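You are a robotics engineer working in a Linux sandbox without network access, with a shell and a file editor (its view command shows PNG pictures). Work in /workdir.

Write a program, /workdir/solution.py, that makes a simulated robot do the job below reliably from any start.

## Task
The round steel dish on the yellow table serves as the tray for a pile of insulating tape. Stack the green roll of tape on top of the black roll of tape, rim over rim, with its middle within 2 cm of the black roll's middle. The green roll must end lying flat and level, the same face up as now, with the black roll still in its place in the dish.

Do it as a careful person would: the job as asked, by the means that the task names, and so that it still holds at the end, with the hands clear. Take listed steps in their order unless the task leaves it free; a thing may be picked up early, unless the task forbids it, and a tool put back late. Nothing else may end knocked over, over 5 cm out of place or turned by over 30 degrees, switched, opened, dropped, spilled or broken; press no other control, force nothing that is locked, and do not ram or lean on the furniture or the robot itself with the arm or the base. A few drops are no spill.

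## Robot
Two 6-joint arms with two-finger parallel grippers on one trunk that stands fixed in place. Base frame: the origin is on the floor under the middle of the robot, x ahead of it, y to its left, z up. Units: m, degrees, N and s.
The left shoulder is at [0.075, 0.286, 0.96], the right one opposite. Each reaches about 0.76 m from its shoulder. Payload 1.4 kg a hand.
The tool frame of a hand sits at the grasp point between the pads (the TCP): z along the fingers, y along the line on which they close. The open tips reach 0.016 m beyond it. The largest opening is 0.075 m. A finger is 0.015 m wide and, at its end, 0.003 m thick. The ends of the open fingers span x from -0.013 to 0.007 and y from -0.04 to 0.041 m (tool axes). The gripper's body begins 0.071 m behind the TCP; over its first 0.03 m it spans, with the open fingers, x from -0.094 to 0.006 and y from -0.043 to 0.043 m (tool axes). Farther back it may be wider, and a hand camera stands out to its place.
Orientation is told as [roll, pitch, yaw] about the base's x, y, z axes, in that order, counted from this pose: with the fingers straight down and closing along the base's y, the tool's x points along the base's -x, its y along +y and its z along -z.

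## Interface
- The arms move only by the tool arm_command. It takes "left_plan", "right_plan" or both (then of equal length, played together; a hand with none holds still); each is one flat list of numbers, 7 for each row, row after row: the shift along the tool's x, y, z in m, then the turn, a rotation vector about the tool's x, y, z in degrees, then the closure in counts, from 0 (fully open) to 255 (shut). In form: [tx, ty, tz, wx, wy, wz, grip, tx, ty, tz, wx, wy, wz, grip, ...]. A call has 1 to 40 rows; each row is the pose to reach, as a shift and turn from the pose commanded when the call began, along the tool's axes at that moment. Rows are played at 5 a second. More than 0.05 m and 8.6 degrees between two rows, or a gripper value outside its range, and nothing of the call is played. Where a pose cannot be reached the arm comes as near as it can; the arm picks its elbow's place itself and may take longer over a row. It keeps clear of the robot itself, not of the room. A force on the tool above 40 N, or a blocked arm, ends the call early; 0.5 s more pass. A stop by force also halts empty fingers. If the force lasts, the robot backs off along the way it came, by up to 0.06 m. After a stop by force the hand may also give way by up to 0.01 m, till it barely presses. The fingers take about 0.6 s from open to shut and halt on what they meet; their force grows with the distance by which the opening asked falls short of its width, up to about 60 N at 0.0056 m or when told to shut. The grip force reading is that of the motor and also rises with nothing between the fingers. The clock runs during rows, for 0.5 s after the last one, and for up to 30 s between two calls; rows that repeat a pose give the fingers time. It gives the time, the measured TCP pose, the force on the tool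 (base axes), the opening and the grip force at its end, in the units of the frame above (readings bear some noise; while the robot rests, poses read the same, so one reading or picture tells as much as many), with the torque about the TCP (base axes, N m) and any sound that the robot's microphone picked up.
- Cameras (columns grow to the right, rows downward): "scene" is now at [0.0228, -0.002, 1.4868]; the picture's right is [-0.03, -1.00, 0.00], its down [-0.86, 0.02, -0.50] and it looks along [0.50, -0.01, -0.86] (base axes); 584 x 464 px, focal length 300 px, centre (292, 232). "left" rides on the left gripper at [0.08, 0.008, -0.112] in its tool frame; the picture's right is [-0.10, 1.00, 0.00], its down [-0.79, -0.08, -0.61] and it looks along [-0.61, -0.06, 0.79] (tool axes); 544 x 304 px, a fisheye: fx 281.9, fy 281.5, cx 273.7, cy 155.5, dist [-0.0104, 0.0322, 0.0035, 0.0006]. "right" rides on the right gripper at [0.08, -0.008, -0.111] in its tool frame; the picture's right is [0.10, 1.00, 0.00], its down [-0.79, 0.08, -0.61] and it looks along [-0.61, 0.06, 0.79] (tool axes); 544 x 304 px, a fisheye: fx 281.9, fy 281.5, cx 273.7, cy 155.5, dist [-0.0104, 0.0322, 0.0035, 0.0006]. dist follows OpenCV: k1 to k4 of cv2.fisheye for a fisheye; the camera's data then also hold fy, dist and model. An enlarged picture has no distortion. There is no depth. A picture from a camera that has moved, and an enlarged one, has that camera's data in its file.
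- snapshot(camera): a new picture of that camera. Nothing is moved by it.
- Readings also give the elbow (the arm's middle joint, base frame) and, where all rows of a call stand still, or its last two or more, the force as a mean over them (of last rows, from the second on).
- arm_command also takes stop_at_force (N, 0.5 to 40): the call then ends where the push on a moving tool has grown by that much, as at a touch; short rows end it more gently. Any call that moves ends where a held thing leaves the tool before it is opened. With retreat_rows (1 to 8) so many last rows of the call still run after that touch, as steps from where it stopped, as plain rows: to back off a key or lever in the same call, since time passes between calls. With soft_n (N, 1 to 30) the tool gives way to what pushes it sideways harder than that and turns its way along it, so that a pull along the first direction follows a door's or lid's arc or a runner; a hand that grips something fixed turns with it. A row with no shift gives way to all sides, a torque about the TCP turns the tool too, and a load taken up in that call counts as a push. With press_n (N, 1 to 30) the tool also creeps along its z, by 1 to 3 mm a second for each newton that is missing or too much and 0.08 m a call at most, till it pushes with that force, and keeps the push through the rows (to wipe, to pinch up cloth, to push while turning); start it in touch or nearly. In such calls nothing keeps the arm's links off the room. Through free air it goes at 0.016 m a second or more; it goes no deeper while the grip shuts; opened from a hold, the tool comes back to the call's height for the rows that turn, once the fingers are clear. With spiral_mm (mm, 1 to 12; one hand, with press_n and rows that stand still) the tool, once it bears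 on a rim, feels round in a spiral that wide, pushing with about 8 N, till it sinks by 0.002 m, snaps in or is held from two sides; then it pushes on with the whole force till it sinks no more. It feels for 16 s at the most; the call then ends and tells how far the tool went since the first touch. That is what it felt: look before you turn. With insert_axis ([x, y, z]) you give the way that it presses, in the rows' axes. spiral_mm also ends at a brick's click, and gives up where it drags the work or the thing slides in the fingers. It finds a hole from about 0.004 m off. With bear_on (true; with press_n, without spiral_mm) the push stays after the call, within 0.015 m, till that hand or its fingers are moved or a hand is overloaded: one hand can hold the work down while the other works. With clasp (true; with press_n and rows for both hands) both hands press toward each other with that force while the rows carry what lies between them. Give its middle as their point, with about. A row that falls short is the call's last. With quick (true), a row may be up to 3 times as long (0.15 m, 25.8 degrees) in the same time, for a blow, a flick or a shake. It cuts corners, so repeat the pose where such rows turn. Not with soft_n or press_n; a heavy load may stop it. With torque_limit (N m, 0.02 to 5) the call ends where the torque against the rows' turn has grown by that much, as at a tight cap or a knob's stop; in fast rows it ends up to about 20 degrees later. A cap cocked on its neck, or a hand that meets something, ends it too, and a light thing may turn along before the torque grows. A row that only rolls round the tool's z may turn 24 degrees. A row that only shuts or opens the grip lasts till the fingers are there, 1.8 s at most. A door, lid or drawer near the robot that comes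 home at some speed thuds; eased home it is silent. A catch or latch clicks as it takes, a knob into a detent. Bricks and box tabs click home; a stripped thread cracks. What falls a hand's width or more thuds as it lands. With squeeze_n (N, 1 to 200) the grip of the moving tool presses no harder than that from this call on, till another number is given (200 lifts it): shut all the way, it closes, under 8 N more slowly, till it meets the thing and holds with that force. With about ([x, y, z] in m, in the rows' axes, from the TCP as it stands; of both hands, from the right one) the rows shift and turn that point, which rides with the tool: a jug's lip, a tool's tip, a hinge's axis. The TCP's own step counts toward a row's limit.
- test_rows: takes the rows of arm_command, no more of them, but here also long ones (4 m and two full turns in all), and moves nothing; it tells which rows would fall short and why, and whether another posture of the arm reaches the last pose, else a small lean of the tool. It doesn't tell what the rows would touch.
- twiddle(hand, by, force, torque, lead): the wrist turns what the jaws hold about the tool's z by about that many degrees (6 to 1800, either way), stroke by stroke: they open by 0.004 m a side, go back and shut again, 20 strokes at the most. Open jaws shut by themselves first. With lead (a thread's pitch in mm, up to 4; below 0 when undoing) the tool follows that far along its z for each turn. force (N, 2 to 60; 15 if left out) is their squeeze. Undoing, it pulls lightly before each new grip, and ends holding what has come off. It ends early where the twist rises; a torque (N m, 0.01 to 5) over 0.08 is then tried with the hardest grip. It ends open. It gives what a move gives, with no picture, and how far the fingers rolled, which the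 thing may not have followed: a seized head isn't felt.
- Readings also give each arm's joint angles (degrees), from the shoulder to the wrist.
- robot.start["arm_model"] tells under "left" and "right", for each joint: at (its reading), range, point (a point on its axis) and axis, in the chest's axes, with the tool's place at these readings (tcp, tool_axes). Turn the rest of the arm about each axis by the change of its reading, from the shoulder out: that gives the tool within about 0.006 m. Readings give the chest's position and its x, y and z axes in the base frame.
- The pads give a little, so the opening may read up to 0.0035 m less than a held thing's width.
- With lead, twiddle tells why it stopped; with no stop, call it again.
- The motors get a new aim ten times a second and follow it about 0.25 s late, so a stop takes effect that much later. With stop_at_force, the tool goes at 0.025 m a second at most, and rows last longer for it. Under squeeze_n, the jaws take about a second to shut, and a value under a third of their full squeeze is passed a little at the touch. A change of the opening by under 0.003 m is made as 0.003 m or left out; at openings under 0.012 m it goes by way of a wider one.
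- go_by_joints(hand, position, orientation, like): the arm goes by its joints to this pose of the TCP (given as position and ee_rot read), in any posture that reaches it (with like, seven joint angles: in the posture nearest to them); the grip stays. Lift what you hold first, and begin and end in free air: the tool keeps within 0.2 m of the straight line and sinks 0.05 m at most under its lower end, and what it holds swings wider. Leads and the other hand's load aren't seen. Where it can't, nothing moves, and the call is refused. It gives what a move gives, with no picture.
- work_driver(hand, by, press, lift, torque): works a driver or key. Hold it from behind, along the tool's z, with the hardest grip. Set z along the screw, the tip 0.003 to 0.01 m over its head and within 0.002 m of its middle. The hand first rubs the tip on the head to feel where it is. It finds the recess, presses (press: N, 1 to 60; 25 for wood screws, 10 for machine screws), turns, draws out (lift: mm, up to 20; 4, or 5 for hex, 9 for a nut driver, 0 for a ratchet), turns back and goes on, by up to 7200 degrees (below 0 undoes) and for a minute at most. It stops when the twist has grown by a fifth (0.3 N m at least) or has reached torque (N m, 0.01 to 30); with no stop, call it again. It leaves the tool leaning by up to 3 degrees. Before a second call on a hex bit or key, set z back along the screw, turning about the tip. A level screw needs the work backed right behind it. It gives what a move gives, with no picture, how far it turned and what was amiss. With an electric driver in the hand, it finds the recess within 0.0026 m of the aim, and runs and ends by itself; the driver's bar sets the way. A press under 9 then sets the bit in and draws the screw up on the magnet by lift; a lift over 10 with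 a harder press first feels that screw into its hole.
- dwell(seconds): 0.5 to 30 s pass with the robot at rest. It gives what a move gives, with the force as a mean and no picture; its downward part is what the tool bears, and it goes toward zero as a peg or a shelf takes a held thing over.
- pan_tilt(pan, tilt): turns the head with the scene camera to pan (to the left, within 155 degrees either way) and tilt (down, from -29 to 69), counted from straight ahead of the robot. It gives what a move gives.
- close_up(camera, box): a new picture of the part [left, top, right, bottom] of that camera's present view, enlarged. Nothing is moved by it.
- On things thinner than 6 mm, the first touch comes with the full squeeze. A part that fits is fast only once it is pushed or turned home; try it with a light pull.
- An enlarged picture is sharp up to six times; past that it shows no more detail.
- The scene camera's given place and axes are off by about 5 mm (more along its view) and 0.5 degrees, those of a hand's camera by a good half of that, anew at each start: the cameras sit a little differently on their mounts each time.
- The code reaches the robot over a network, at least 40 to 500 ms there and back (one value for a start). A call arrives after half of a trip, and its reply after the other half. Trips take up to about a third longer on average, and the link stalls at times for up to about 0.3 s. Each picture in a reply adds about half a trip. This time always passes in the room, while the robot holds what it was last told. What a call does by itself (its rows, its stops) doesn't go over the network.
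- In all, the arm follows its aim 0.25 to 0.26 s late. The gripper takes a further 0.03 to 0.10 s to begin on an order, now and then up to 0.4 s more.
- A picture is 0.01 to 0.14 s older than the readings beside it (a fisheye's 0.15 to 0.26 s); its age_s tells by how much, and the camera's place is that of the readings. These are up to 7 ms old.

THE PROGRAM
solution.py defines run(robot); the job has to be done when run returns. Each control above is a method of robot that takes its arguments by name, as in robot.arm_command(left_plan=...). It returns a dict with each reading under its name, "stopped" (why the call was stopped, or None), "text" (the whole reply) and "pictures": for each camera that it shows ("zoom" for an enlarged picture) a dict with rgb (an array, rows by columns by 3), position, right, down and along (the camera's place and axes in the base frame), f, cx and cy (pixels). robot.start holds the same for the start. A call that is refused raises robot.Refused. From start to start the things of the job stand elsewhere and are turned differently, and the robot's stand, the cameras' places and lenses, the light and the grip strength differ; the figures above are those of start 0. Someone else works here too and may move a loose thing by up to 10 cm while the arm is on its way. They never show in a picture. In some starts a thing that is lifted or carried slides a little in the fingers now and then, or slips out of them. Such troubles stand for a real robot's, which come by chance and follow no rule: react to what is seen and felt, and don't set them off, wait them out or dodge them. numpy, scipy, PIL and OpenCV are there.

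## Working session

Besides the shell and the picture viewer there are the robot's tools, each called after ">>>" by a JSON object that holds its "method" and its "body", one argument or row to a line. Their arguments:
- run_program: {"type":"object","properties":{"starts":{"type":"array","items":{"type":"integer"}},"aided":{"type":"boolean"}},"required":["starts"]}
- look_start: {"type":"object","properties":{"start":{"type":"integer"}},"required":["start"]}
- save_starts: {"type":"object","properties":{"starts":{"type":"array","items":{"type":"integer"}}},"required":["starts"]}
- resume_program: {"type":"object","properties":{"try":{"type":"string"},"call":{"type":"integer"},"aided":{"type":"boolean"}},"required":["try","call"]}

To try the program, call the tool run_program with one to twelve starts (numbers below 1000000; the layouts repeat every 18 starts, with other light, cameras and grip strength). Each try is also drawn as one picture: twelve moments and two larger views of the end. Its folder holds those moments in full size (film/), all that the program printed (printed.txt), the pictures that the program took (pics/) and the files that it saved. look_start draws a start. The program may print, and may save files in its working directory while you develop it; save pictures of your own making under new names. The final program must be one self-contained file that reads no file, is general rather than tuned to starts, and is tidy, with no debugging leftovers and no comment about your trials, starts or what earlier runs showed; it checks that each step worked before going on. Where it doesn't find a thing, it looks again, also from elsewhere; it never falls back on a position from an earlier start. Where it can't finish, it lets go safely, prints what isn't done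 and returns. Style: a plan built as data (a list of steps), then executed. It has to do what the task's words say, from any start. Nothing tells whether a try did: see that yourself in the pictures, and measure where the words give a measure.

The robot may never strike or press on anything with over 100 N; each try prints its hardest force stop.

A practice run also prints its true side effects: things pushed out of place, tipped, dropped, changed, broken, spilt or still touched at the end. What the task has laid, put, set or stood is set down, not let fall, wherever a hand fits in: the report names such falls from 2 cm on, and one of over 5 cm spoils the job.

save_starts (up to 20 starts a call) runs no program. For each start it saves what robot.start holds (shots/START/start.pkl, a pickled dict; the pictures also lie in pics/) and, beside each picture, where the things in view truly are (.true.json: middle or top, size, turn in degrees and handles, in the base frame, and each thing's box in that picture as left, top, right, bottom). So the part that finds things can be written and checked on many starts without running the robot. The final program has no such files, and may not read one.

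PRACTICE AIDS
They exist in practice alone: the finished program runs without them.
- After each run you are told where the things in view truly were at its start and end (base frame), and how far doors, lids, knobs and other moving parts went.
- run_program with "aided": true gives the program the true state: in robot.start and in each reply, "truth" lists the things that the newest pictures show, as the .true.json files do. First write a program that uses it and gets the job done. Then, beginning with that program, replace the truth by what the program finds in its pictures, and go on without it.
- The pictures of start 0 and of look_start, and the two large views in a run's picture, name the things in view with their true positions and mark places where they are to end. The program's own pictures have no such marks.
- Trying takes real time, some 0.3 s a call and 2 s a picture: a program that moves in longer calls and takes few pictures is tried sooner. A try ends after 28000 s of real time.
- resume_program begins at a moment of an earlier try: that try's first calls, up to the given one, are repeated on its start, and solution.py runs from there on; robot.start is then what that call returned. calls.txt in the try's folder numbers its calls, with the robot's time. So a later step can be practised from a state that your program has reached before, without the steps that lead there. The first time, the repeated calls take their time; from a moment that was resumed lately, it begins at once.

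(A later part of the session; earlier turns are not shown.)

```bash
            normals[2] *= np.sign(np.sum(normals[2] * (pixels[2] - pixels[3]), axis=-1))[:, None]
        width = max(2.5, search * view.f / distance)
        found = [edge_shifts(circle[2], p, n, width) for circle, p, n in zip(circles, pixels, normals)]
        shifts, clear = map(np.array, zip(*found))
        used = seen & clear & view.shows(pixels)

        def errors(x):
            return np.sum((outlines(x) - pixels) * normals, axis=-1) - shifts

        x = least_squares(lambda x: np.r_[errors(x)[used], x[3:] / 10], x, loss="cauchy", f_scale=0.7, max_nfev=20).x
    fits = used & (np.abs(errors(x)) < 1.2)
    share = fits[:2].mean(axis=1).min()
    if colour == "green":
        outline_share = fits[2:].sum() / max(seen[2:].sum(), 1)
        share = (share + outline_share) / 2 if core_seen[0] else outline_share
    return moved(guess, x), share


def find_roll(view, colour, up, is_likely, hints=()):
    """The roll of that colour that fits the picture best, or None."""
    guesses = [roll for roll in guesses_from_cores(view, up) if is_likely(roll) and has_colour(view, roll, colour)]
    guesses = guesses[:4] + list(hints) + (guesses_from_green(view, up) if colour == "green" else [])
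    best, best_share = None, 0.45
    for guess in filter(is_likely, guesses):
        roll, share = fit_roll(view, guess, colour)
        if share > best_share and is_likely(roll) and (colour == "green" or has_colour(view, roll, colour)):
            best, best_share = roll, share
        if best_share > 0.9:
            break
    return best


def find_fingertip(red, expected):
    """The pixel of the dark fingertip that points up in the picture near the expected one, or None."""
    left, top = np.round(expected).astype(int) - [40, 36]
    patch = cv2.GaussianBlur(red, (0, 0), 1)[top:top + 84, left:left + 80]
    dark, light = np.percentile(patch[-10:], 20), np.percentile(patch[:12], 25)
    if light < 1.4 * dark + 10:
        return None
    labels = ndimage.label(patch < dark + 0.45 * (light - dark))[0]
    rows, columns = np.nonzero(labels == np.bincount(labels[-1], minlength=2)[1:].argmax() + 1)
    if len(rows) == 0 or rows.min() < 4:
        return None
    end = columns[rows < rows.min() + 6]
    return np.array([left + end.mean(), top + rows.min() - 0.5]) if np.ptp(end) < 22 else None


class Table:
    """The free part of the table top, as the head camera shows it."""

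    CELL, CORNER, CELLS = 0.005, np.array([0.0, -0.8]), (220, 320)

    def __init__(self, view, green, black):
        self.dish = black.top
        self.height = black.top[2] - ROLL_HEIGHT - DISH_FLOOR
        xy = self.CORNER + self.CELL * np.moveaxis(np.indices(self.CELLS), 0, -1)
        pixels = view.project(np.dstack([xy, np.full(self.CELLS, self.height)]))
        free = is_yellow(sample(view.rgb, pixels)) & view.shows(pixels)
        for top, radius in ((green.top, ROLL_RADIUS + 0.022), (black.top + 0.009 * UP, DISH_RADIUS + 0.015)):
            sight = top - view.origin
            covered = view.origin + sight * (self.height - view.origin[2]) / sight[2]
            for middle in (top, covered):
                free |= np.linalg.norm(xy - middle[:2], axis=-1) < radius
        free = ~ndimage.binary_opening(~free, iterations=2)
        self.to_border = ndimage.distance_transform_edt(free) * self.CELL
        self.to_clutter = ndimage.distance_transform_edt(free | ~ndimage.binary_fill_holes(free)) * self.CELL
        if free[ndimage.binary_fill_holes(free)].all():
            self.to_clutter[:] = 1.0

    def lookup(self, grid, points):
        cells = (np.atleast_2d(points)[:, :2] - self.CORNER) / self.CELL
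        return ndimage.map_coordinates(grid, cells.T, order=1, mode="nearest")

    def room(self, points):
        """The least distance of these points from the dish's wall and from other things on the table."""
        height = points[:, 2] - self.height
        from_wall = np.abs(np.linalg.norm(level(points - self.dish), axis=1) - DISH_RADIUS + 0.004) - 0.004
        from_dish = np.maximum(from_wall, height - DISH_HEIGHT)
        from_clutter = np.maximum(self.lookup(self.to_clutter, points), height - CLUTTER_HEIGHT)
        return min(from_dish.min(), from_clutter.min())


# ---------------------------------------------------------------- the arms

class Chain:
    """An arm's joints, to tell which poses it reaches."""

    def __init__(self, start, hand):
        model = start["arm_model"][hand]
        chest, axes = np.array(start["chest position"]), np.array(start["chest axes"])
        joints = np.linalg.norm(model["axis"], axis=1) > 0.5
        self.limits = (np.array(model["range"]) - np.array(model["at"])[:, None])[joints] + [3, -3]
        self.points = chest + np.array(model["point"])[joints] @ axes
        self.axes = unit(np.array(model["axis"])[joints] @ axes)
        self.tool = Pose(chest + np.array(model["tcp"]) @ axes, (np.array(model["tool_axes"]) @ axes).T)

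    def heading_to(self, point):
        x, y, _ = point - self.points[0]
        return np.degrees(np.arctan2(y, x))

    def forward(self, angles):
        rotation, shift, points, axes = np.eye(3), np.zeros(3), [], []
        for point, axis, angle in zip(self.points, self.axes, angles):
            points.append(rotation @ point + shift)
            axes.append(rotation @ axis)
            rotation = rotation @ turn(axis, angle)
            shift = points[-1] - rotation @ point
        return Pose(rotation @ self.tool.position + shift, rotation @ self.tool.axes), np.array(points), np.array(axes)

    def reaches(self, pose):
        angles = np.zeros(len(self.axes))
        for _ in range(40):
            tool, points, axes = self.forward(angles)
            error = np.r_[pose.position - tool.position, 0.2 * cv2.Rodrigues(pose.axes @ tool.axes.T)[0][:, 0]]
            if np.linalg.norm(error) < 0.001:
                return True
            jacobian = np.vstack([np.cross(axes, tool.position - points).T, 0.2 * axes.T])
            step = np.degrees(np.linalg.solve(jacobian.T @ jacobian + 2e-4 * np.eye(len(angles)), jacobian.T @ error))
            angles = np.clip(angles + step * min(1, 15 / np.abs(step).max()), *self.limits.T)
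        return False


class Arm:
    """One arm with its camera. Its poses are true ones, as far as the camera has shown the readings' error."""

    def __init__(self, robot, hand):
        self.robot, self.hand = robot, hand
        self.chain = Chain(robot.start, hand)
        self.grip = OPEN
        self.take_readings(robot.start)
        self.aim = self.reading
        picture = robot.start["pictures"][hand]
        camera = camera_pose(picture)
        self.mount = Pose((camera.position - self.reading.position) @ self.reading.axes,
                          self.reading.axes.T @ camera.axes)
        self.box = [int(picture["cx"]) - 110, 0, int(picture["cx"]) + 110, 220]
        self.skew = np.eye(3)  # the true tool axes in the read ones
        self.offset = np.zeros(3)  # where this hand finds a thing, less where the head camera does
        self.lens_shift = None  # the camera's true place less its given one
        self.brightest = 0

    @property
    def pose(self):
        return Pose(self.reading.position, self.reading.axes @ self.skew)

    def take_readings(self, reply):
        axes = Rotation.from_euler("xyz", reply[self.hand + "_ee_rot"], degrees=True).as_matrix() @ FINGERS_DOWN
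        self.reading = Pose(np.array(reply[self.hand + "_position"]), axes)
        self.width = reply[self.hand + "_gripper_width"]

    def reaches(self, pose, spare):
        outward = direction(self.chain.heading_to(pose.position))
        return self.chain.reaches(Pose(pose.position + spare * outward, pose.axes @ self.skew.T))

    def housing(self):
        corners = np.array(list(product((-1, 1), (-1, 1), (-2, 0))))
        return self.mount.position + LENS_HOUSING * corners @ self.mount.axes.T

    def hull(self, opening):
        """Points on the fingers and the camera, in tool axes."""
        fingers = [(x, side * (opening / 2 + thickness), z) for z, far, thickness in FINGER_SECTIONS
                   for x in np.linspace(TIP[0], far, 3) for side in (-1, 1)]
        return np.r_[fingers, self.housing(), [self.mount.position * [0.5, 1, 1]]]

    def command(self, rows, **options):
        plan = [float(value) for row in rows for value in row]
        reply = self.robot.arm_command(**{self.hand + "_plan": plan}, **options)
        self.take_readings(reply)
        if reply["stopped"]:
            self.aim = self.reading
            raise Setback(f"the {self.hand} arm stopped: {reply['stopped']}")

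    def move(self, pose, speed=0.2, trim=False):
        """Go straight to the pose; with trim, also make up for how far the arm now rests from its aim."""
        goal = Pose(pose.position, pose.axes @ self.skew.T)
        if trim:
            lag = np.clip(self.aim.position - self.reading.position, -0.015, 0.015)
            goal = shifted(goal, lag)
        shift = (goal.position - self.aim.position) @ self.aim.axes
        twist = rotation_vector(self.aim.axes.T @ goal.axes)
        count = min(int(max(np.linalg.norm(shift) * 6 / speed, np.linalg.norm(twist) / 5)) + 2, 38)
        time = np.linspace(0, 1, count + 1)[1:]
        shares = [*(time - 0.4 * np.sin(2 * np.pi * time) / (2 * np.pi)), 1]
        self.aim = goal
        self.command([[*(share * shift), *(share * twist), self.grip] for share in shares])

    def set_grip(self, grip):
        self.grip = grip
        self.command([[0, 0, 0, 0, 0, 0, grip]] * 4, squeeze_n=SQUEEZE)

    def park(self):
        side = 1 if self.hand == "left" else -1
        spot = self.chain.points[0] + [0.2, side * 0.03, 0.08]
        self.move(Pose(spot, stance_axes(Stance(0, 15))))

    def view(self):
        """What the hand camera shows now, in tool axes."""
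        picture = self.robot.close_up(camera=self.hand, box=self.box)["pictures"]["zoom"]
        camera = camera_pose(picture)
        axes = camera.axes @ self.mount.axes.T
        self.reading = Pose(camera.position - axes @ self.mount.position, axes)
        if self.lens_shift is None and self.width > OPENING - 0.001:
            self.calibrate(View(picture, self.mount))
        return View(picture, self.mount if self.lens_shift is None else shifted(self.mount, self.lens_shift))

    def calibrate(self, view):
        """Find where the camera truly sits from the open fingertips, which stay dark in every picture."""
        self.brightest = np.maximum(self.brightest, view.rgb[..., 0])
        tips = TIP + np.outer([-1, 1], [0, TIP_SPREAD, 0])
        pixels = [find_fingertip(self.brightest, pixel) for pixel in view.project(tips)]
        if all(pixel is not None for pixel in pixels):
            fit = least_squares(lambda x: (view.project(tips - x / 1000) - pixels).ravel(), np.zeros(3))
            if np.abs(fit.fun).max() < 1.5 and np.linalg.norm(fit.x) < 13:
                self.lens_shift = fit.x / 1000

    def locate(self, view, colour, expected):
        """The roll near the expected place. One that lies flat also shows how the hand truly leans."""
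        hint = in_tool(self.pose, expected)
        seen = find_roll(view, colour, hint.normal, lambda roll: np.linalg.norm(roll.top - hint.top) < 0.06, [hint])
        if seen is None:
            raise Setback(f"the {self.hand} hand does not see the {colour} roll where it lay")
        up = UP @ self.pose.axes
        if expected.normal @ UP > 0.9999 and angle_between(seen.normal, UP @ self.reading.axes) < 12:
            self.skew = self.skew @ swing(seen.normal, up)
        return in_base(self.pose, seen)

    def held_roll(self, view):
        """The green roll between the fingers, in tool axes."""
        seen = None
        if abs(self.width - 2 * ROLL_RADIUS) < 0.008:
            seen = find_roll(view, "green", UP @ self.pose.axes, lambda roll: np.linalg.norm(roll.top - PAD) < 0.04)
        if seen is None:
            raise Setback("the green roll is not between the fingers")
        return seen


# ---------------------------------------------------------------- the job

class Job:
    def __init__(self, robot):
        self.robot = robot
        self.arms = [Arm(robot, hand) for hand in ("left", "right")]
        self.green = self.black = self.table = None  # as the head camera saw them
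        self.arm = self.stance = self.target = self.held = self.seat = self.origin = None
        self.stacked = False

    # ----- looking at the table

    def zoom(self, view, point, half_size):
        pixel = view.project(point)
        half = half_size * view.f / np.linalg.norm(point - view.origin) * view.size / view.size[1]
        half = np.maximum(half, view.size / 12)
        if not view.shows(pixel):
            return None
        pixel = np.clip(pixel, half, view.size - half)
        box = [int(value) for value in (*(pixel - half), *(pixel + half))]
        return View(self.robot.close_up(camera="scene", box=box)["pictures"]["zoom"])

    def search(self, view):
        """Look through the space within reach, part by part, then closely at each roll found."""
        shoulder = np.mean([arm.chain.points[0] for arm in self.arms], axis=0)
        found = {}

        def is_likely(roll):
            return abs(roll.top[2] - shoulder[2] + 0.15) < 0.2

        for ahead, aside in ((0.5, 0), (0.55, -0.3), (0.55, 0.3), (0.3, 0.25), (0.3, -0.25), (0.8, 0)):
            part = self.zoom(view, shoulder + [ahead, aside, -0.15], 0.24) if len(found) < 2 else None
            for colour in {"green", "black"} - set(found) if part else ():
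                rough = find_roll(part, colour, UP, is_likely)
                close = rough and self.zoom(view, rough.top, 0.1)
                roll = close and find_roll(close, colour, UP, is_likely, [rough])
                if roll:
                    found[colour] = Roll(roll.top, UP if angle_between(roll.normal, UP) < 4 else roll.normal)
        return found

    def survey(self):
        """Find both rolls and the free table; where one is missing, look again from another side."""
        for pan, tilt in ((0, 52), (25, 58), (-25, 58), (0, 40)):
            self.robot.pan_tilt(pan=pan, tilt=tilt)
            view = View(self.robot.snapshot(camera="scene")["pictures"]["scene"])
            found = self.search(view)
            if "green" in found and "black" not in found and self.black:
                if np.linalg.norm(found["green"].top - self.black.top) < 2 * ROLL_RADIUS:
                    found["black"] = self.black
            if len(found) == 2:
                self.green, self.black = found["green"], found["black"]
                self.table = Table(view, self.green, self.black)
                return
        raise Setback("the head camera does not find both rolls")

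    def clear_view(self):
        for arm in self.arms:
            if np.linalg.norm(level(arm.reading.position - arm.chain.points[0]) - [0.2, 0, 0]) > 0.05:
                if arm.reading.position[2] < arm.chain.points[0, 2] - 0.03:
                    arm.move(shifted(backed(arm.pose, 0.04), 0.05 * UP))
                arm.park()

    # ----- choosing how to work

    def best_stance(self, arm, stances, pose_of, opening, spare):
        """The cheapest of the (cost, stance) that has room and is within reach, with its full cost."""
        hull, rated = arm.hull(opening), []
        for cost, stance in stances:
            pose = pose_of(stance)
            room = self.table.room(pose.position + hull @ pose.axes.T)
            over_table = (pose.position + arm.housing() @ pose.axes.T)[:, 2].min() - self.table.height
            if room > 0.004 and over_table > 0.012:
                rated.append((cost + 1500 * max(0, 0.025 - room), stance, shifted(pose, arm.offset)))
        for cost, stance, pose in sorted(rated, key=lambda entry: entry[0]):
            if arm.reaches(pose, spare):
                return cost, stance
        return np.inf, None

    def around(self, arm, point, leans, cost_of, spins=(0,)):
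        heading = arm.chain.heading_to(point)
        return [(cost_of(lean) + 0.25 * abs(swerve), Stance(heading + swerve, lean, spin))
                for lean in leans for swerve in (0, -12, 12, -24, 24, -36, 36, -50, 50) for spin in spins]

    def choose_rest(self, arm, held, seat, spare):
        stances = self.around(arm, seat, (0, 2, 4, 6), lambda lean: 2.5 * lean)
        return self.best_stance(arm, stances, lambda stance: rest_pose(held, seat, stance), OPENING, spare)

    def choose_grasp(self, arms, spare):
        """The arm and stance that both take the green roll and bring it onto the black one."""
        best = (np.inf, None, None)
        leans = sorted(range(10, MOST_LEAN + 1, 2), key=lambda lean: abs(lean - BEST_LEAN))
        for lean, arm in product(leans, arms):
            if abs(lean - BEST_LEAN) >= best[0]:
                break
            stances = self.around(arm, self.green.top, [lean], lambda lean: abs(lean - BEST_LEAN))
            cost, stance = self.best_stance(arm, stances, lambda s: grasp_pose(self.green, s), OPENING, spare)
            if cost < best[0]:
                held = in_tool(grasp_pose(self.green, stance), self.green)
                cost += self.choose_rest(arm, held, self.black.top, spare)[0]
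                best = min(best, (cost, arm, stance), key=lambda entry: entry[0])
        return best[1:]

    def choose_hook(self, arms, spare):
        best = (np.inf, None, None)
        for arm in arms:
            stances = self.around(arm, self.green.top, range(34, 56, 4), lambda lean: lean, spins=(-90, 90))
            cost, stance = self.best_stance(arm, stances, lambda s: hook_pose(self.green, s), 0, spare)
            best = min(best, (cost, arm, stance), key=lambda entry: entry[0])
        return best[1:]

    def choose_pull(self, arm):
        """The slide that brings the green roll nearest to the arm and keeps it on free table."""
        start, inward = self.green.top, arm.chain.heading_to(self.green.top) + 180
        border = min(self.table.lookup(self.table.to_border, start)[0] - 0.005, 0.13)
        options = []
        for swerve, length in product(range(-50, 51, 10), (0.04, 0.055, 0.07)):
            slide = length * direction(inward + swerve)
            path = start + np.outer([0.5, 1], slide)
            from_dish = np.linalg.norm(level(path[-1] - self.black.top)) - DISH_RADIUS - ROLL_RADIUS
            if self.table.lookup(self.table.to_border, path).min() > border and from_dish > 0.035:
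                options.append((length * np.cos(np.radians(swerve)), slide))
        if not options:
            raise Setback("there is no free table to pull the green roll onto")
        return max(options, key=lambda option: option[0])[1]

    def plan(self):
        """The steps that the table calls for, as it was last seen."""
        self.arm, self.stance = self.choose_grasp(self.arms, 0.01)
        if self.arm:
            return [Step("look closely at the green roll", self.inspect, (grasp_pose, self.choose_grasp)),
                    Step("put the fingers round it", self.close_in, (grasp_pose, 0.035)),
                    Step("grip it", self.grip),
                    Step("lift it", self.lift),
                    Step("carry it over the black roll", self.carry),
                    Step("set it down", self.set_down),
                    Step("let go", self.let_go),
                    Step("check the pile", self.check_pile),
                    Step("take the hands away", self.clear_view),
                    Step("check the pile with the hands clear", self.confirm)]
        self.arm, self.stance = self.choose_hook(self.arms, 0.004)
        if self.arm:
            return [Step("look closely at the green roll", self.inspect, (hook_pose, self.choose_hook)),
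                    Step("shut the fingers", self.arm.set_grip, (SHUT,)),
                    Step("dip them into the roll", self.close_in, (hook_pose, 0.03)),
                    Step("pull it nearer", self.pull, (self.choose_pull(self.arm),))]
        raise Setback("neither arm reaches the green roll")

    # ----- the steps

    def inspect(self, pose_of, choose):
        """Come near with the hand camera, and choose the stance again with what it shows."""
        arm = self.arm
        self.target = Roll(self.green.top + arm.offset, self.green.normal)
        for distance in (0.14, 0.1, 0.07):
            arm.move(backed(pose_of(self.target, self.stance), distance))
            self.target = arm.locate(arm.view(), "green", self.target)
        if np.linalg.norm(self.target.top - self.green.top) > 0.035:
            raise Setback("the green roll has moved")
        arm.offset = self.target.top - self.green.top
        stance = choose([arm], 0.003)[1]
        if stance is None:
            raise Setback("the green roll lies too far out for this stance")
        if stance != self.stance:
            self.stance = stance
            arm.move(backed(pose_of(self.target, stance), 0.07))
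            self.target = arm.locate(arm.view(), "green", self.target)

    def close_in(self, pose_of, distance):
        """Line up just short of the roll, then go the rest of the way."""
        arm = self.arm
        for _ in range(5):
            arm.move(backed(pose_of(self.target, self.stance), distance), speed=0.08, trim=True)
            before, self.target = self.target, arm.locate(arm.view(), "green", self.target)
            if np.linalg.norm(self.target.top - before.top) > 0.015:
                raise Setback("the green roll has moved")
            miss = (pose_of(self.target, self.stance).position - arm.pose.position) @ arm.pose.axes
            if abs(miss[1]) < 0.002 and abs(miss[0]) < 0.003:
                break
        arm.move(pose_of(self.target, self.stance), speed=0.04, trim=True)

    def grip(self):
        arm = self.arm
        for _ in range(4):
            self.target = arm.locate(arm.view(), "green", self.target)
            pose = grasp_pose(self.target, self.stance)
            miss = pose.position - arm.pose.position
            if np.linalg.norm(miss) > 0.018:
                raise Setback("the fingers are not round the green roll")
            if abs(miss @ self.target.normal) < 0.0025 and np.linalg.norm(miss) < 0.005:
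                break
            arm.move(pose, speed=0.04, trim=True)
        self.origin = self.target.top - ROLL_HEIGHT * self.target.normal
        arm.set_grip(SHUT)
        self.held = arm.held_roll(arm.view())

    def lift(self):
        arm = self.arm
        rise = max(0.03, self.table.height + arm.offset[2] + CARRY_HEIGHT - self.origin[2])
        arm.move(shifted(arm.pose, rise * UP - 0.012 * direction(self.stance.heading)), speed=0.08)
        self.held = arm.held_roll(arm.view())

    def over_seat(self, height, back=0.0):
        pose = rest_pose(self.held, self.seat.top, self.stance)
        return shifted(pose, height * UP - back * direction(self.stance.heading))

    def carry(self):
        arm = self.arm
        self.seat = Roll(self.black.top + arm.offset, UP)
        for height, back, trim in ((0.05, 0.015, False), (0.03, 0.0, True), (0.03, 0.0, True), (0.03, 0.0, True)):
            stance = self.choose_rest(arm, self.held, self.black.top, 0.005)[1]
            if stance is None:
                raise Setback("the green roll cannot be set down as it is held")
            self.stance = stance
            arm.move(self.over_seat(height, back), speed=0.12, trim=trim)
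            view = arm.view()
            self.held = arm.held_roll(view)
            self.seat = arm.locate(view, "black", self.seat)
            if np.linalg.norm(self.seat.top - self.black.top) > 0.04:
                raise Setback("the black roll has moved")
            arm.offset = self.seat.top - self.black.top
            if trim and np.linalg.norm(level(self.over_seat(0).position - arm.pose.position)) < 0.003:
                break

    def set_down(self):
        arm = self.arm
        for height in (0.008, -0.002, -0.002):
            arm.move(self.over_seat(height), speed=0.03, trim=True)
            self.held = arm.held_roll(arm.view())
            miss = arm.pose.position - self.over_seat(0).position
            if height < 0 and miss[2] < 0.002:
                break
        if np.linalg.norm(level(miss)) > 0.012 or miss[2] > 0.008:
            raise Setback("the green roll does not come to rest on the black one")

    def let_go(self):
        arm = self.arm
        arm.set_grip(OPEN)
        self.held = None
        arm.move(shifted(backed(arm.pose, 0.05), 0.02 * UP), speed=0.06)

    def check_pile(self):
        expected = Roll(self.seat.top + ROLL_HEIGHT * UP, UP)
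        skew = self.arm.skew
        roll = self.arm.locate(self.arm.view(), "green", expected)
        tilt = np.linalg.norm(rotation_vector(skew.T @ self.arm.skew)) + angle_between(roll.normal, UP)
        miss = roll.top - expected.top
        if np.linalg.norm(level(miss)) > 0.012 or abs(miss[2]) > 0.008 or tilt > 5:
            raise Setback("the green roll does not lie squarely on the black one")

    def confirm(self):
        self.survey()
        sight = unit(self.black.top - self.table_camera())
        miss = self.green.top - ROLL_HEIGHT * UP - self.black.top
        if np.linalg.norm(miss - sight * (miss @ sight)) > 0.014 or self.green.normal is not UP:
            raise Setback("the green roll has not stayed on the black one")
        self.stacked = True

    def table_camera(self):
        return self.robot.start["pictures"]["scene"]["position"]

    def pull(self, slide):
        arm = self.arm
        arm.move(shifted(hook_pose(self.target, self.stance), slide), speed=0.04, trim=True)
        arm.move(shifted(backed(arm.pose, 0.01), 0.04 * UP), speed=0.06)
        arm.set_grip(OPEN)

    def let_go_safely(self):
        """After a setback: put a held roll back where it came from, and open the fingers."""
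        arm = self.arm
        if arm is None or arm.grip == OPEN:
            return
        if self.held and abs(arm.width - 2 * ROLL_RADIUS) < 0.008:
            self.seat, self.stance = Roll(self.origin, UP), Stance(arm.chain.heading_to(self.origin), 0)
            arm.move(shifted(arm.pose, 0.03 * UP), speed=0.08)
            arm.move(self.over_seat(CARRY_HEIGHT), speed=0.12)
            arm.move(self.over_seat(-0.002), speed=0.04)
        self.let_go()

    def execute(self, steps):
        for step in steps:
            try:
                step.action(*step.arguments)
            except (Setback, self.robot.Refused) as trouble:
                raise Setback(f"could not {step.name}: {trouble}") from trouble


def run(robot):
    job = Job(robot)
    for _ in range(ROUNDS):
        try:
            job.execute([Step("let go safely", job.let_go_safely),
                         Step("clear the view", job.clear_view),
                         Step("find the rolls", job.survey)])
            job.execute(job.plan())
        except Setback as trouble:
            print(trouble)
        if job.stacked:
            print("The green roll lies on the black one.")
            return
    job.let_go_safely()
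    print("Not done: the green roll is not stacked on the black one.")
E
cat > debug.py <<'E'


# ======== development only
np.set_printoptions(precision=1, suppress=True, linewidth=200)
_T = {"t": 0, "truth": None, "n": 0}
_F = open("log.txt", "w")
def _log(*a): print(*a, file=_F, flush=True)
class _Spy:
    def __init__(s, r): s.r = r; s.start = r.start; s.Refused = r.Refused
    def __getattr__(s, k):
        def f(**kw):
            out = getattr(s.r, k)(**kw); _T["n"] += 1
            _T["t"] = out.get("time_s", _T["t"]); _T["reply"] = out
            if out.get("truth"): _T["truth"] = out["truth"]
            return out
        return f
def _tr():
    return " | ".join(f"{o['centre']} tilt {o['tilt']}" for o in _T["truth"] or [] if o["name"] == "insulating tape")
def _wrap(cls, name, after):
    old = getattr(cls, name)
    def new(self, *a, **k):
        try: out = old(self, *a, **k)
        except Setback as e:
            _log("   SETBACK", name, e, _tr()); raise
        after(self, out, *a, **k); return out
    setattr(cls, name, new)
_wrap(Arm, "move", lambda s, o, pose, **k: _log(f"  #{_T['n']} {_T['t']} move {s.hand[0]} to", pose.position * 1e3, "err", (s.pose.position - pose.position) * 1e3, rotation_vector(s.pose.axes @ pose.axes.T), "F", _T["reply"][s.hand + "_force"], "w", s.width, "elb", _T["reply"][s.hand + "_joint angles"][3]))
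_wrap(Arm, "set_grip", lambda s, o, g: _log(f"  #{_T['n']} grip", g, s.width, _T["reply"][s.hand + "_grasp_force"], _tr()))
_wrap(Arm, "locate", lambda s, o, v, c, e: _log(f"  #{_T['n']} locate", c, o.top * 1e3, "skew", rotation_vector(s.skew), "share", round(_T["share"], 2), _tr()))
_wrap(Arm, "held_roll", lambda s, o, v: _log(f"  #{_T['n']} held", o.top * 1e3, "lean/roll", np.degrees([np.arctan2(-o.normal[0], -o.normal[2]), np.arcsin(o.normal[1])]), "base", in_base(s.pose, o).top * 1e3, "share", round(_T["share"], 2), _tr()))
_wrap(Arm, "calibrate", lambda s, o, v: _log("  calib", s.hand, None if s.lens_shift is None else s.lens_shift * 1e3))
_wrap(Job, "survey", lambda s, o: _log(f"  #{_T['n']} survey green", s.green.top * 1e3, s.green.normal * 57, "black", s.black.top * 1e3, _tr()))
_wrap(Job, "plan", lambda s, o: _log("PLAN", len(o), s.arm.hand, np.array(s.stance), "swerve", round(s.stance.heading - s.arm.chain.heading_to(s.green.top))))
_fit = fit_roll
_shares = {}
def fit_roll(*a):
    r, sh = _fit(*a); _shares[r.top.tobytes()] = sh; return r, sh
_find = find_roll
def find_roll(*a):
    r = _find(*a); _T["share"] = _shares[r.top.tobytes()] if r else 0; return r
_exec = Job.execute
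def _execute(self, steps):
    for st in steps:
        _log(f"STEP #{_T['n']}", st.name, "" if self.stance is None else np.array(self.stance))
        try: _exec(self, [st])
        except Setback as e:
            _log("SETBACK", e); raise
Job.execute = _execute
_run = run
def run(robot):
    _run(_Spy(robot))
E
cat core.py debug.py > solution.py
cat > t4.py <<'E'
from core import *
import kin,time
class R: pass
for i in range(18):
    r=R(); r.start=kin.load(i); T=kin.truth(i); j=Job(r)
    j.green=Roll(T['green']+0.0095*UP,UP); j.black=Roll(T['black']+0.0095*UP,UP)
    v=View(r.start['pictures']['scene']); v.rgb[:]=[200,160,50]
    j.table=Table(v,j.green,j.black); t=time.time()
    try:
        p=j.plan(); a=j.arm
        rest=j.choose_rest(a,in_tool(grasp_pose(j.green,j.stance),j.green),j.black.top,0.01) if len(p)>5 else None
        print(i,len(p),a.hand,j.stance.lean,j.stance.spin,round(j.stance.heading-a.chain.heading_to(j.green.top)),rest and (round(rest[0],1),rest[1].lean,round(rest[1].heading-a.chain.heading_to(j.black.top))),round(time.time()-t,1))
    except Setback as e: print(i,e)
E
python3 t4.py
```

```text
0 10 right 34 0 0 (np.float64(7.9), 0, 0) 0.5
1 10 right 34 0 0 (np.float64(7.9), 0, 0) 0.1
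2 10 right 34 0 0 (np.float64(7.9), 0, 0) 0.1
3 4 right 38 -90 0 None 2.8
4 10 left 34 0 -12 (np.float64(7.9), 0, 0) 0.5
5 10 left 44 0 -12 (np.float64(8.4), 0, 0) 2.0
6 10 right 34 0 0 (np.float64(7.9), 0, 0) 0.2
7 10 left 44 0 0 (np.float64(8.4), 0, 0) 3.7
8 10 left 34 0 0 (np.float64(7.9), 0, 0) 0.1
9 10 right 34 0 0 (np.float64(7.9), 0, 0) 0.5
10 10 left 48 0 0 (np.float64(8.6), 0, 0) 3.8
11 10 left 40 0 0 (np.float64(8.2), 0, 0) 2.7
12 10 right 34 0 0 (np.float64(7.9), 0, 0) 0.6
13 10 right 34 0 0 (np.float64(7.9), 0, 0) 0.6
14 10 right 46 0 0 (np.float64(8.5), 0, 0) 1.7
15 10 right 46 0 0 (np.float64(8.5), 0, 0) 1.9
16 10 right 34 0 0 (np.float64(7.9), 0, 0) 0.3
17 4 right 42 90 0 None 2.5
```

>>> {"method": "run_program", "body": {
  "starts": [0,4],
  "aided": true
}}

```text
start 0: the program ran to its end; ended at 58 s after 43 calls; force stops 0; side effects: none; picture: runs/005_start0/film.png
truly, at the start (base frame, m): insulating tape middle [0.596, -0.157, 0.769], turned 13.0 degrees; insulating tape middle [0.496, 0.126, 0.783], turned -45.0 degrees; masking tape middle [0.316, 0.229, 0.772], turned -45.0 degrees; steel parts dish middle [0.496, 0.126, 0.781], turned -45.0 degrees; left table drawer middle [0.336, 0.286, 0.658], slid to 0.0 (shut 0.0, open 0.34)
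truly, at the end (base frame, m): insulating tape middle [0.497, 0.128, 0.802], turned 42.0 degrees; insulating tape middle [0.496, 0.126, 0.783], turned -45.0 degrees; masking tape middle [0.316, 0.229, 0.772], turned -45.0 degrees; socket switch middle [0.299, 0.542, 0.794], turned to -12.0 degrees (shut -12.0, open 12.0); left table drawer middle [0.336, 0.286, 0.658], slid to 0.0 (shut 0.0, open 0.34); steel parts dish middle [0.496, 0.126, 0.781], turned -45.0 degrees; spinner knob middle [0.607, 0.426, 0.777], turned -45.0 degrees; parts tub middle [0.593, 0.465, 0.78], turned 173.0 degrees
truly, parts that move: left table drawer slides from 0 (shut) to 340 (open) mm: 0 at the start, 0 to 0 on the way, 0 at the end; socket switch turns from -12 (shut) to 12 (open) degrees: -12 at the start, -12 to -12 on the way, -12 at the end; right table drawer slides from 0 (shut) to 340 (open) mm: 0 at the start, 0 to 0 on the way, 0 at the end; ring clasp turns from 0 (shut) to 70 (open) degrees: 50 at the start, 50 to 50 on the way, 50 at the end; tilt knob turns from -180 (shut) to 90 (open) degrees: -0 at the start, -0 to -0 on the way, -0 at the end; motor shaft turns from 0 (shut) to 360 (open) degrees: 0 at the start, 0 to 0 on the way, 0 at the end
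The green roll lies on the black one.

start 4: the program ran to its end; ended at 268 s after 174 calls; force stops 0; side effects: none; picture: runs/005_start4/film.png
truly, at the start (base frame, m): insulating tape middle [0.6, 0.104, 0.769], turned 90.0 degrees; insulating tape middle [0.497, 0.196, 0.783], turned -45.0 degrees; masking tape middle [0.317, 0.299, 0.772], turned -45.0 degrees; steel parts dish middle [0.497, 0.196, 0.781], turned -45.0 degrees; left table drawer middle [0.336, 0.357, 0.658], slid to 0.0 (shut 0.0, open 0.34); socket switch middle [0.298, 0.613, 0.794], turned to -12.0 degrees (shut -12.0, open 12.0); spinner knob middle [0.607, 0.496, 0.777], turned -45.0 degrees; parts tub middle [0.593, 0.536, 0.78], turned 173.0 degrees; guard nut middle [0.612, 0.559, 0.77], turned -37.0 degrees
truly, at the end (base frame, m): insulating tape middle [0.605, 0.104, 0.769], turned 90.0 degrees; insulating tape middle [0.497, 0.196, 0.783], turned -45.0 degrees; steel parts dish middle [0.497, 0.196, 0.781], turned -45.0 degrees; right table drawer middle [0.721, -0.028, 0.658], slid to 0.0 (shut 0.0, open 0.34); masking tape middle [0.317, 0.299, 0.772], turned -45.0 degrees; microfibre towel middle [0.898, 0.295, 0.773], its own corners [[0.932, 0.308, 0.763], [0.8, 0.123, 0.764], [0.871, 0.365, 0.79], [1.007, 0.448, 0.774]], 56% lying open; spinner knob middle [0.607, 0.496, 0.777], turned -45.0 degrees; left table drawer middle [0.336, 0.357, 0.658], slid to 0.0 (shut 0.0, open 0.34); screwdriver middle [0.945, 0.341, 0.784], turned -47.0 degrees; motor shaft middle [0.871, 0.42, 0.889], turned to 0.0 degrees (shut 0.0, open 360.0); parts tub middle [0.593, 0.536, 0.78], turned 173.0 degrees; ring clasp middle [0.983, -0.014, 0.764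], turned to 50.0 degrees (shut 0.0, open 70.0); motor cover middle [0.878, 0.446, 0.859], turned -128.0 degrees; guard nut middle [0.612, 0.559, 0.77], turned -37.0 degrees
truly, parts that move: left table drawer slides from 0 (shut) to 340 (open) mm: 0 at the start, 0 to 0 on the way, 0 at the end; socket switch turns from -12 (shut) to 12 (open) degrees: -12 at the start, -12 to -12 on the way, -12 at the end; right table drawer slides from 0 (shut) to 340 (open) mm: 0 at the start, 0 to 0 on the way, 0 at the end; motor shaft turns from 0 (shut) to 360 (open) degrees: 0 at the start, 0 to 0 on the way, 0 at the end; tilt knob turns from -180 (shut) to 90 (open) degrees: -0 at the start, -0 to -0 on the way, -0 at the end; ring clasp turns from 0 (shut) to 70 (open) degrees: 50 at the start, 50 to 50 on the way, 50 at the end
could not grip it: the green roll is not between the fingers
could not grip it: the green roll is not between the fingers
could not grip it: the green roll is not between the fingers
could not grip it: the green roll is not between the fingers
could not grip it: the green roll is not between the fingers
could not grip it: the green roll is not between the fingers
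could not grip it: the green roll is not between the fingers
could not grip it: the green roll is not between the fingers
Not done: the green roll is not stacked on the black one.
```

```bash
cd /workdir; cut -c1-190 runs/005_start0/log.txt; echo; sed -n 5,34p runs/005_start4/log.txt | cut -c1-170
```

```text
STEP #0 let go safely 
STEP #0 clear the view 
  #1 2.7 move l to [259.9 329.9 998.9] err [-2.1 -0.4 -1.2] [0.5 0.6 0.3] F [1.5, -1.4, 0.5] w 0.075 elb 115.7
  #2 4.9 move r to [ 260.1 -330.1  998.9] err [-0.  -0.9  0.2] [0.1 0.2 0.3] F [1.5, -1.4, 3.1] w 0.075 elb 115.3
STEP #2 find the rolls 
  #7 survey green [ 599.9 -157.6  782.5] [ 0.  0. 57.] black [499.1 126.4 797.1] [0.596, -0.157, 0.769] tilt 0 | [0.496, 0.126, 0.783] tilt 0
PLAN 10 right [14.8 34.   0. ] swerve 0
STEP #7 look closely at the green roll [14.8 34.   0. ]
  #8 12.3 move r to [ 519.3 -178.9  901.1] err [-1.8 -1.4  3.9] [ 0.2 -0.1 -0.3] F [-7.5, -3.2, -0.4] w 0.075 elb 94.8
  calib right [-4.1  2.8  0.9]
  #9 locate green [ 596.8 -158.2  777.6] skew [ 2.5  0.6 -1.7] share 0.99 [0.596, -0.157, 0.769] tilt 0 | [0.496, 0.126, 0.783] tilt 0
  #10 14.6 move r to [ 537.8 -173.8  863.1] err [-3.4 -1.3  2.8] [-0.6  0.1  0.2] F [-5.2, -1.2, -0.7] w 0.075 elb 94.6
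  #11 locate green [ 597.  -160.4  778.1] skew [ 2.6  0.5 -1.8] share 0.99 [0.596, -0.157, 0.769] tilt 0 | [0.496, 0.126, 0.783] tilt 0
  #12 16.6 move r to [ 554.3 -171.6  838.7] err [-3.8 -0.3  2.6] [-0.5  0.2  0.2] F [-5.0, -1.6, -0.2] w 0.075 elb 91.3
  #13 locate green [ 597.1 -160.   778.1] skew [ 2.6  0.5 -1.8] share 0.99 [0.596, -0.157, 0.769] tilt 0 | [0.496, 0.126, 0.783] tilt 0
STEP #13 put the fingers round it [14.8 34.   0. ]
  #14 19.1 move r to [ 573.3 -166.3  809.7] err [1.8 0.6 1.6] [-0.4 -0.   0.2] F [-3.6, -0.8, 1.5] w 0.075 elb 85.0
  #15 locate green [ 596.7 -159.2  778.6] skew [ 2.6  0.5 -1.8] share 0.99 [0.596, -0.157, 0.769] tilt 0 | [0.496, 0.126, 0.783] tilt 0
  #16 22.1 move r to [ 591.8 -160.5  781.2] err [ 0.5 -0.6 -0.4] [-0.5  0.1  0.1] F [-5.3, -1.6, 1.0] w 0.075 elb 79.6
STEP #16 grip it [14.8 34.   0. ]
  #17 locate green [ 596.4 -158.7  779.1] skew [ 2.6  0.5 -1.8] share 0.98 [0.596, -0.157, 0.769] tilt 0 | [0.496, 0.126, 0.783] tilt 0
  #18 grip 255 0.0608 27.3 [0.596, -0.158, 0.77] tilt 0 | [0.496, 0.126, 0.783] tilt 0
  #19 held [-1.9  0.1  4.1] lean/roll [33.9 -0.1] base [ 596.6 -158.9  778.8] share 0.93 [0.596, -0.158, 0.77] tilt 0 | [0.496, 0.126, 0.783] tilt 0
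STEP #19 lift it [14.8 34.   0. ]
  #20 27.8 move r to [ 581.2 -163.   840.9] err [-1.6 -0.5 -8.4] [-0.2  0.8  0.1] F [3.7, 0.9, -1.3] w 0.0608 elb 80.3
  #21 held [-1.9  0.   4.1] lean/roll [33.9 -0.1] base [ 582.2 -162.3  830.3] share 0.85 [0.582, -0.162, 0.82] tilt 1 | [0.496, 0.126, 0.783] tilt 0
STEP #21 carry it over the black roll [14.8 34.   0. ]
  #22 32.6 move r to [482.9 110.9 864.1] err [ 0.5 -2.9  2.8] [-0.  -0.2 -0.4] F [-6.3, -5.6, -1.1] w 0.0608 elb 53.4
  #23 held [-1.7  0.   3.9] lean/roll [34.  -0.1] base [484.8 110.8 864.8] share 0.85 [0.488, 0.11, 0.852] tilt 1 | [0.496, 0.126, 0.783] tilt 0
  #23 locate black [493.5 126.7 796.1] skew [ 3.   0.7 -2. ] share 1.0 [0.488, 0.11, 0.852] tilt 1 | [0.496, 0.126, 0.783] tilt 0
  #24 35.1 move r to [491.  124.2 847.3] err [ 3.  -0.5 -0. ] [-0.  -0.2 -0.3] F [-2.9, -3.7, 0.4] w 0.0608 elb 44.8
  #25 held [-1.7  0.   3.9] lean/roll [34.  -0.1] base [495.3 126.3 844.9] share 0.88 [0.499, 0.125, 0.832] tilt 0 | [0.496, 0.126, 0.783] tilt 0
  #25 locate black [492.9 127.3 796.3] skew [ 3.   0.8 -2. ] share 0.74 [0.499, 0.125, 0.832] tilt 0 | [0.496, 0.126, 0.783] tilt 0
STEP #25 set it down [44.2  0.   0. ]
  #26 38.2 move r to [490.4 124.8 825.5] err [1.1 0.4 3.4] [-0.  -0.3 -0.1] F [0.8, 0.6, 1.7] w 0.0608 elb 48.5
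  #27 held [-1.7  0.   3.9] lean/roll [34.  -0.1] base [492.8 128.  826.9] share 0.91 [0.496, 0.126, 0.814] tilt 0 | [0.496, 0.126, 0.783] tilt 0
  #28 40.7 move r to [490.3 124.7 815.5] err [1.7 1.7 2.2] [ 0.2 -0.5 -0. ] F [0.3, -0.3, 1.1] w 0.0608 elb 50.2
  #29 held [-1.7  0.   3.8] lean/roll [34.1 -0.1] base [493.2 128.8 815.7] share 0.89 [0.497, 0.127, 0.803] tilt 0 | [0.496, 0.126, 0.783] tilt 0
STEP #29 let go [44.2  0.   0. ]
  #30 grip 0 0.0749 0.0 [0.497, 0.128, 0.802] tilt 0 | [0.496, 0.126, 0.783] tilt 0
  #31 46.1 move r to [471.6 107.  877. ] err [ 1.5 -0.2 -6.9] [-0.2  0.1 -0.1] F [4.6, 4.0, 0.0] w 0.0749 elb 59.7
STEP #31 check the pile [44.2  0.   0. ]
  #32 locate green [494.6 127.4 815.7] skew [ 3.   0.8 -2. ] share 1.0 [0.497, 0.128, 0.802] tilt 0 | [0.496, 0.126, 0.783] tilt 0
STEP #32 take the hands away [44.2  0.   0. ]
  #33 48.5 move r to [455.2  90.8 953.1] err [  0.4  -1.8 -12.2] [-0.6  0.7  0. ] F [-0.4, 0.2, -2.4] w 0.0749 elb 55.9
  #34 52.6 move r to [ 260.1 -330.1  998.9] err [ 1.6 -1.1  1.3] [-0.2 -0.3 -0.2] F [2.0, 1.8, 0.6] w 0.0749 elb 115.4
STEP #34 check the pile with the hands clear [44.2  0.   0. ]
  #43 survey green [500.5 128.1 815.1] [ 0.  0. 57.] black [499.1 126.4 797.1] [0.497, 0.128, 0.802] tilt 0 | [0.496, 0.126, 0.783] tilt 0

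STEP #2 find the rolls 
  #7 survey green [611.8  96.4 784.4] [ 0.  0. 57.] black [505.8 188.3 801.4] [0.6, 0.104, 0.769] tilt 0 | [0.497, 0.196, 0.783] tilt 0
PLAN 10 left [-32.3  34.    0. ] swerve -12
STEP #7 look closely at the green roll [-32.3  34.    0. ]
  #8 13.1 move l to [541.3 140.9 903.1] err [-2.7  2.5  2.6] [0.2 0.3 0.9] F [-8.5, 3.2, -1.5] w 0.075 elb 82.7
  calib left [ 1.6 -1.2 -1. ]
  #9 locate green [600.8 101.6 776. ] skew [-0.  -0.6 -0. ] share 0.92 [0.6, 0.104, 0.769] tilt 0 | [0.497, 0.196, 0.783] tilt 0
  #10 15.4 move l to [549.2 134.1 861.6] err [1.8 1.1 8.7] [-0.3 -0.9  0.1] F [-1.0, 0.9, 1.9] w 0.075 elb 83.6
  #11 locate green [600.9 102.1 776.1] skew [-0.  -0.7  0. ] share 0.87 [0.6, 0.104, 0.769] tilt 0 | [0.497, 0.196, 0.783] tilt 0
  #12 17.6 move l to [563.5 125.7 836.8] err [-3.3  2.4  1.6] [ 0.   0.5 -0. ] F [-4.8, 2.5, 0.1] w 0.075 elb 80.5
  #13 locate green [601.3 102.4 776.8] skew [ 0.  -0.7 -0. ] share 0.69 [0.6, 0.104, 0.769] tilt 0 | [0.497, 0.196, 0.783] tilt 0
STEP #13 put the fingers round it [-32.3  34.    0. ]
  #14 20.3 move l to [580.5 115.6 808.4] err [ 1.2 -0.2  1.3] [-0.1  0.3 -0.1] F [-5.7, 3.9, 1.4] w 0.075 elb 73.4
  #15 locate green [601.5 102.9 777. ] skew [ 0.  -0.6 -0. ] share 0.8 [0.6, 0.104, 0.769] tilt 0 | [0.497, 0.196, 0.783] tilt 0
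  #16 23.5 move l to [597.2 105.6 779.6] err [ 1.1 -0.9  1.2] [-0.2  0.2 -0.1] F [-6.7, 2.5, 1.0] w 0.075 elb 66.7
STEP #16 grip it [-32.3  34.    0. ]
  #17 locate green [601.9 103.2 777.2] skew [ 0.1 -0.7 -0.1] share 0.58 [0.6, 0.104, 0.769] tilt 0 | [0.497, 0.196, 0.783] tilt 0
  #18 grip 255 0.0611 29.8 [0.6, 0.104, 0.77] tilt 0 | [0.497, 0.196, 0.783] tilt 0
   SETBACK held_roll the green roll is not between the fingers [0.6, 0.104, 0.77] tilt 0 | [0.497, 0.196, 0.783] tilt 0
SETBACK could not grip it: the green roll is not between the fingers
STEP #19 let go safely [-32.3  34.    0. ]
  #20 grip 0 0.075 0.1 [0.6, 0.104, 0.769] tilt 0 | [0.497, 0.196, 0.783] tilt 0
  #21 31.9 move l to [575.5 119.9 842.7] err [ 0.7 -1.7 -6.7] [0.2 0.3 0.2] F [3.6, -1.8, -1.4] w 0.075 elb 73.8
STEP #21 clear the view [-32.3  34.    0. ]
  #22 33.8 move l to [557.4 130.3 919.2] err [-1.5 -1.  -9.4] [0.3 0.8 0.1] F [-0.6, -0.5, -1.9] w 0.075 elb 71.9
  #23 37.4 move l to [259.8 330.1 999.1] err [ 3.6 -0.8  0.4] [-0.1 -0.2 -0.2] F [0.5, 0.1, 1.3] w 0.075 elb 114.6
STEP #23 find the rolls [-32.3  34.    0. ]
  #28 survey green [611.9  95.8 784. ] [ 0.  0. 57.] black [505.8 188.3 801.4] [0.6, 0.104, 0.769] tilt 0 | [0.497, 0.196, 0.783] tilt 0
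PLAN 10 left [-32.3  34.    0. ] swerve -12
STEP #28 look closely at the green roll [-32.3  34.    0. ]
```

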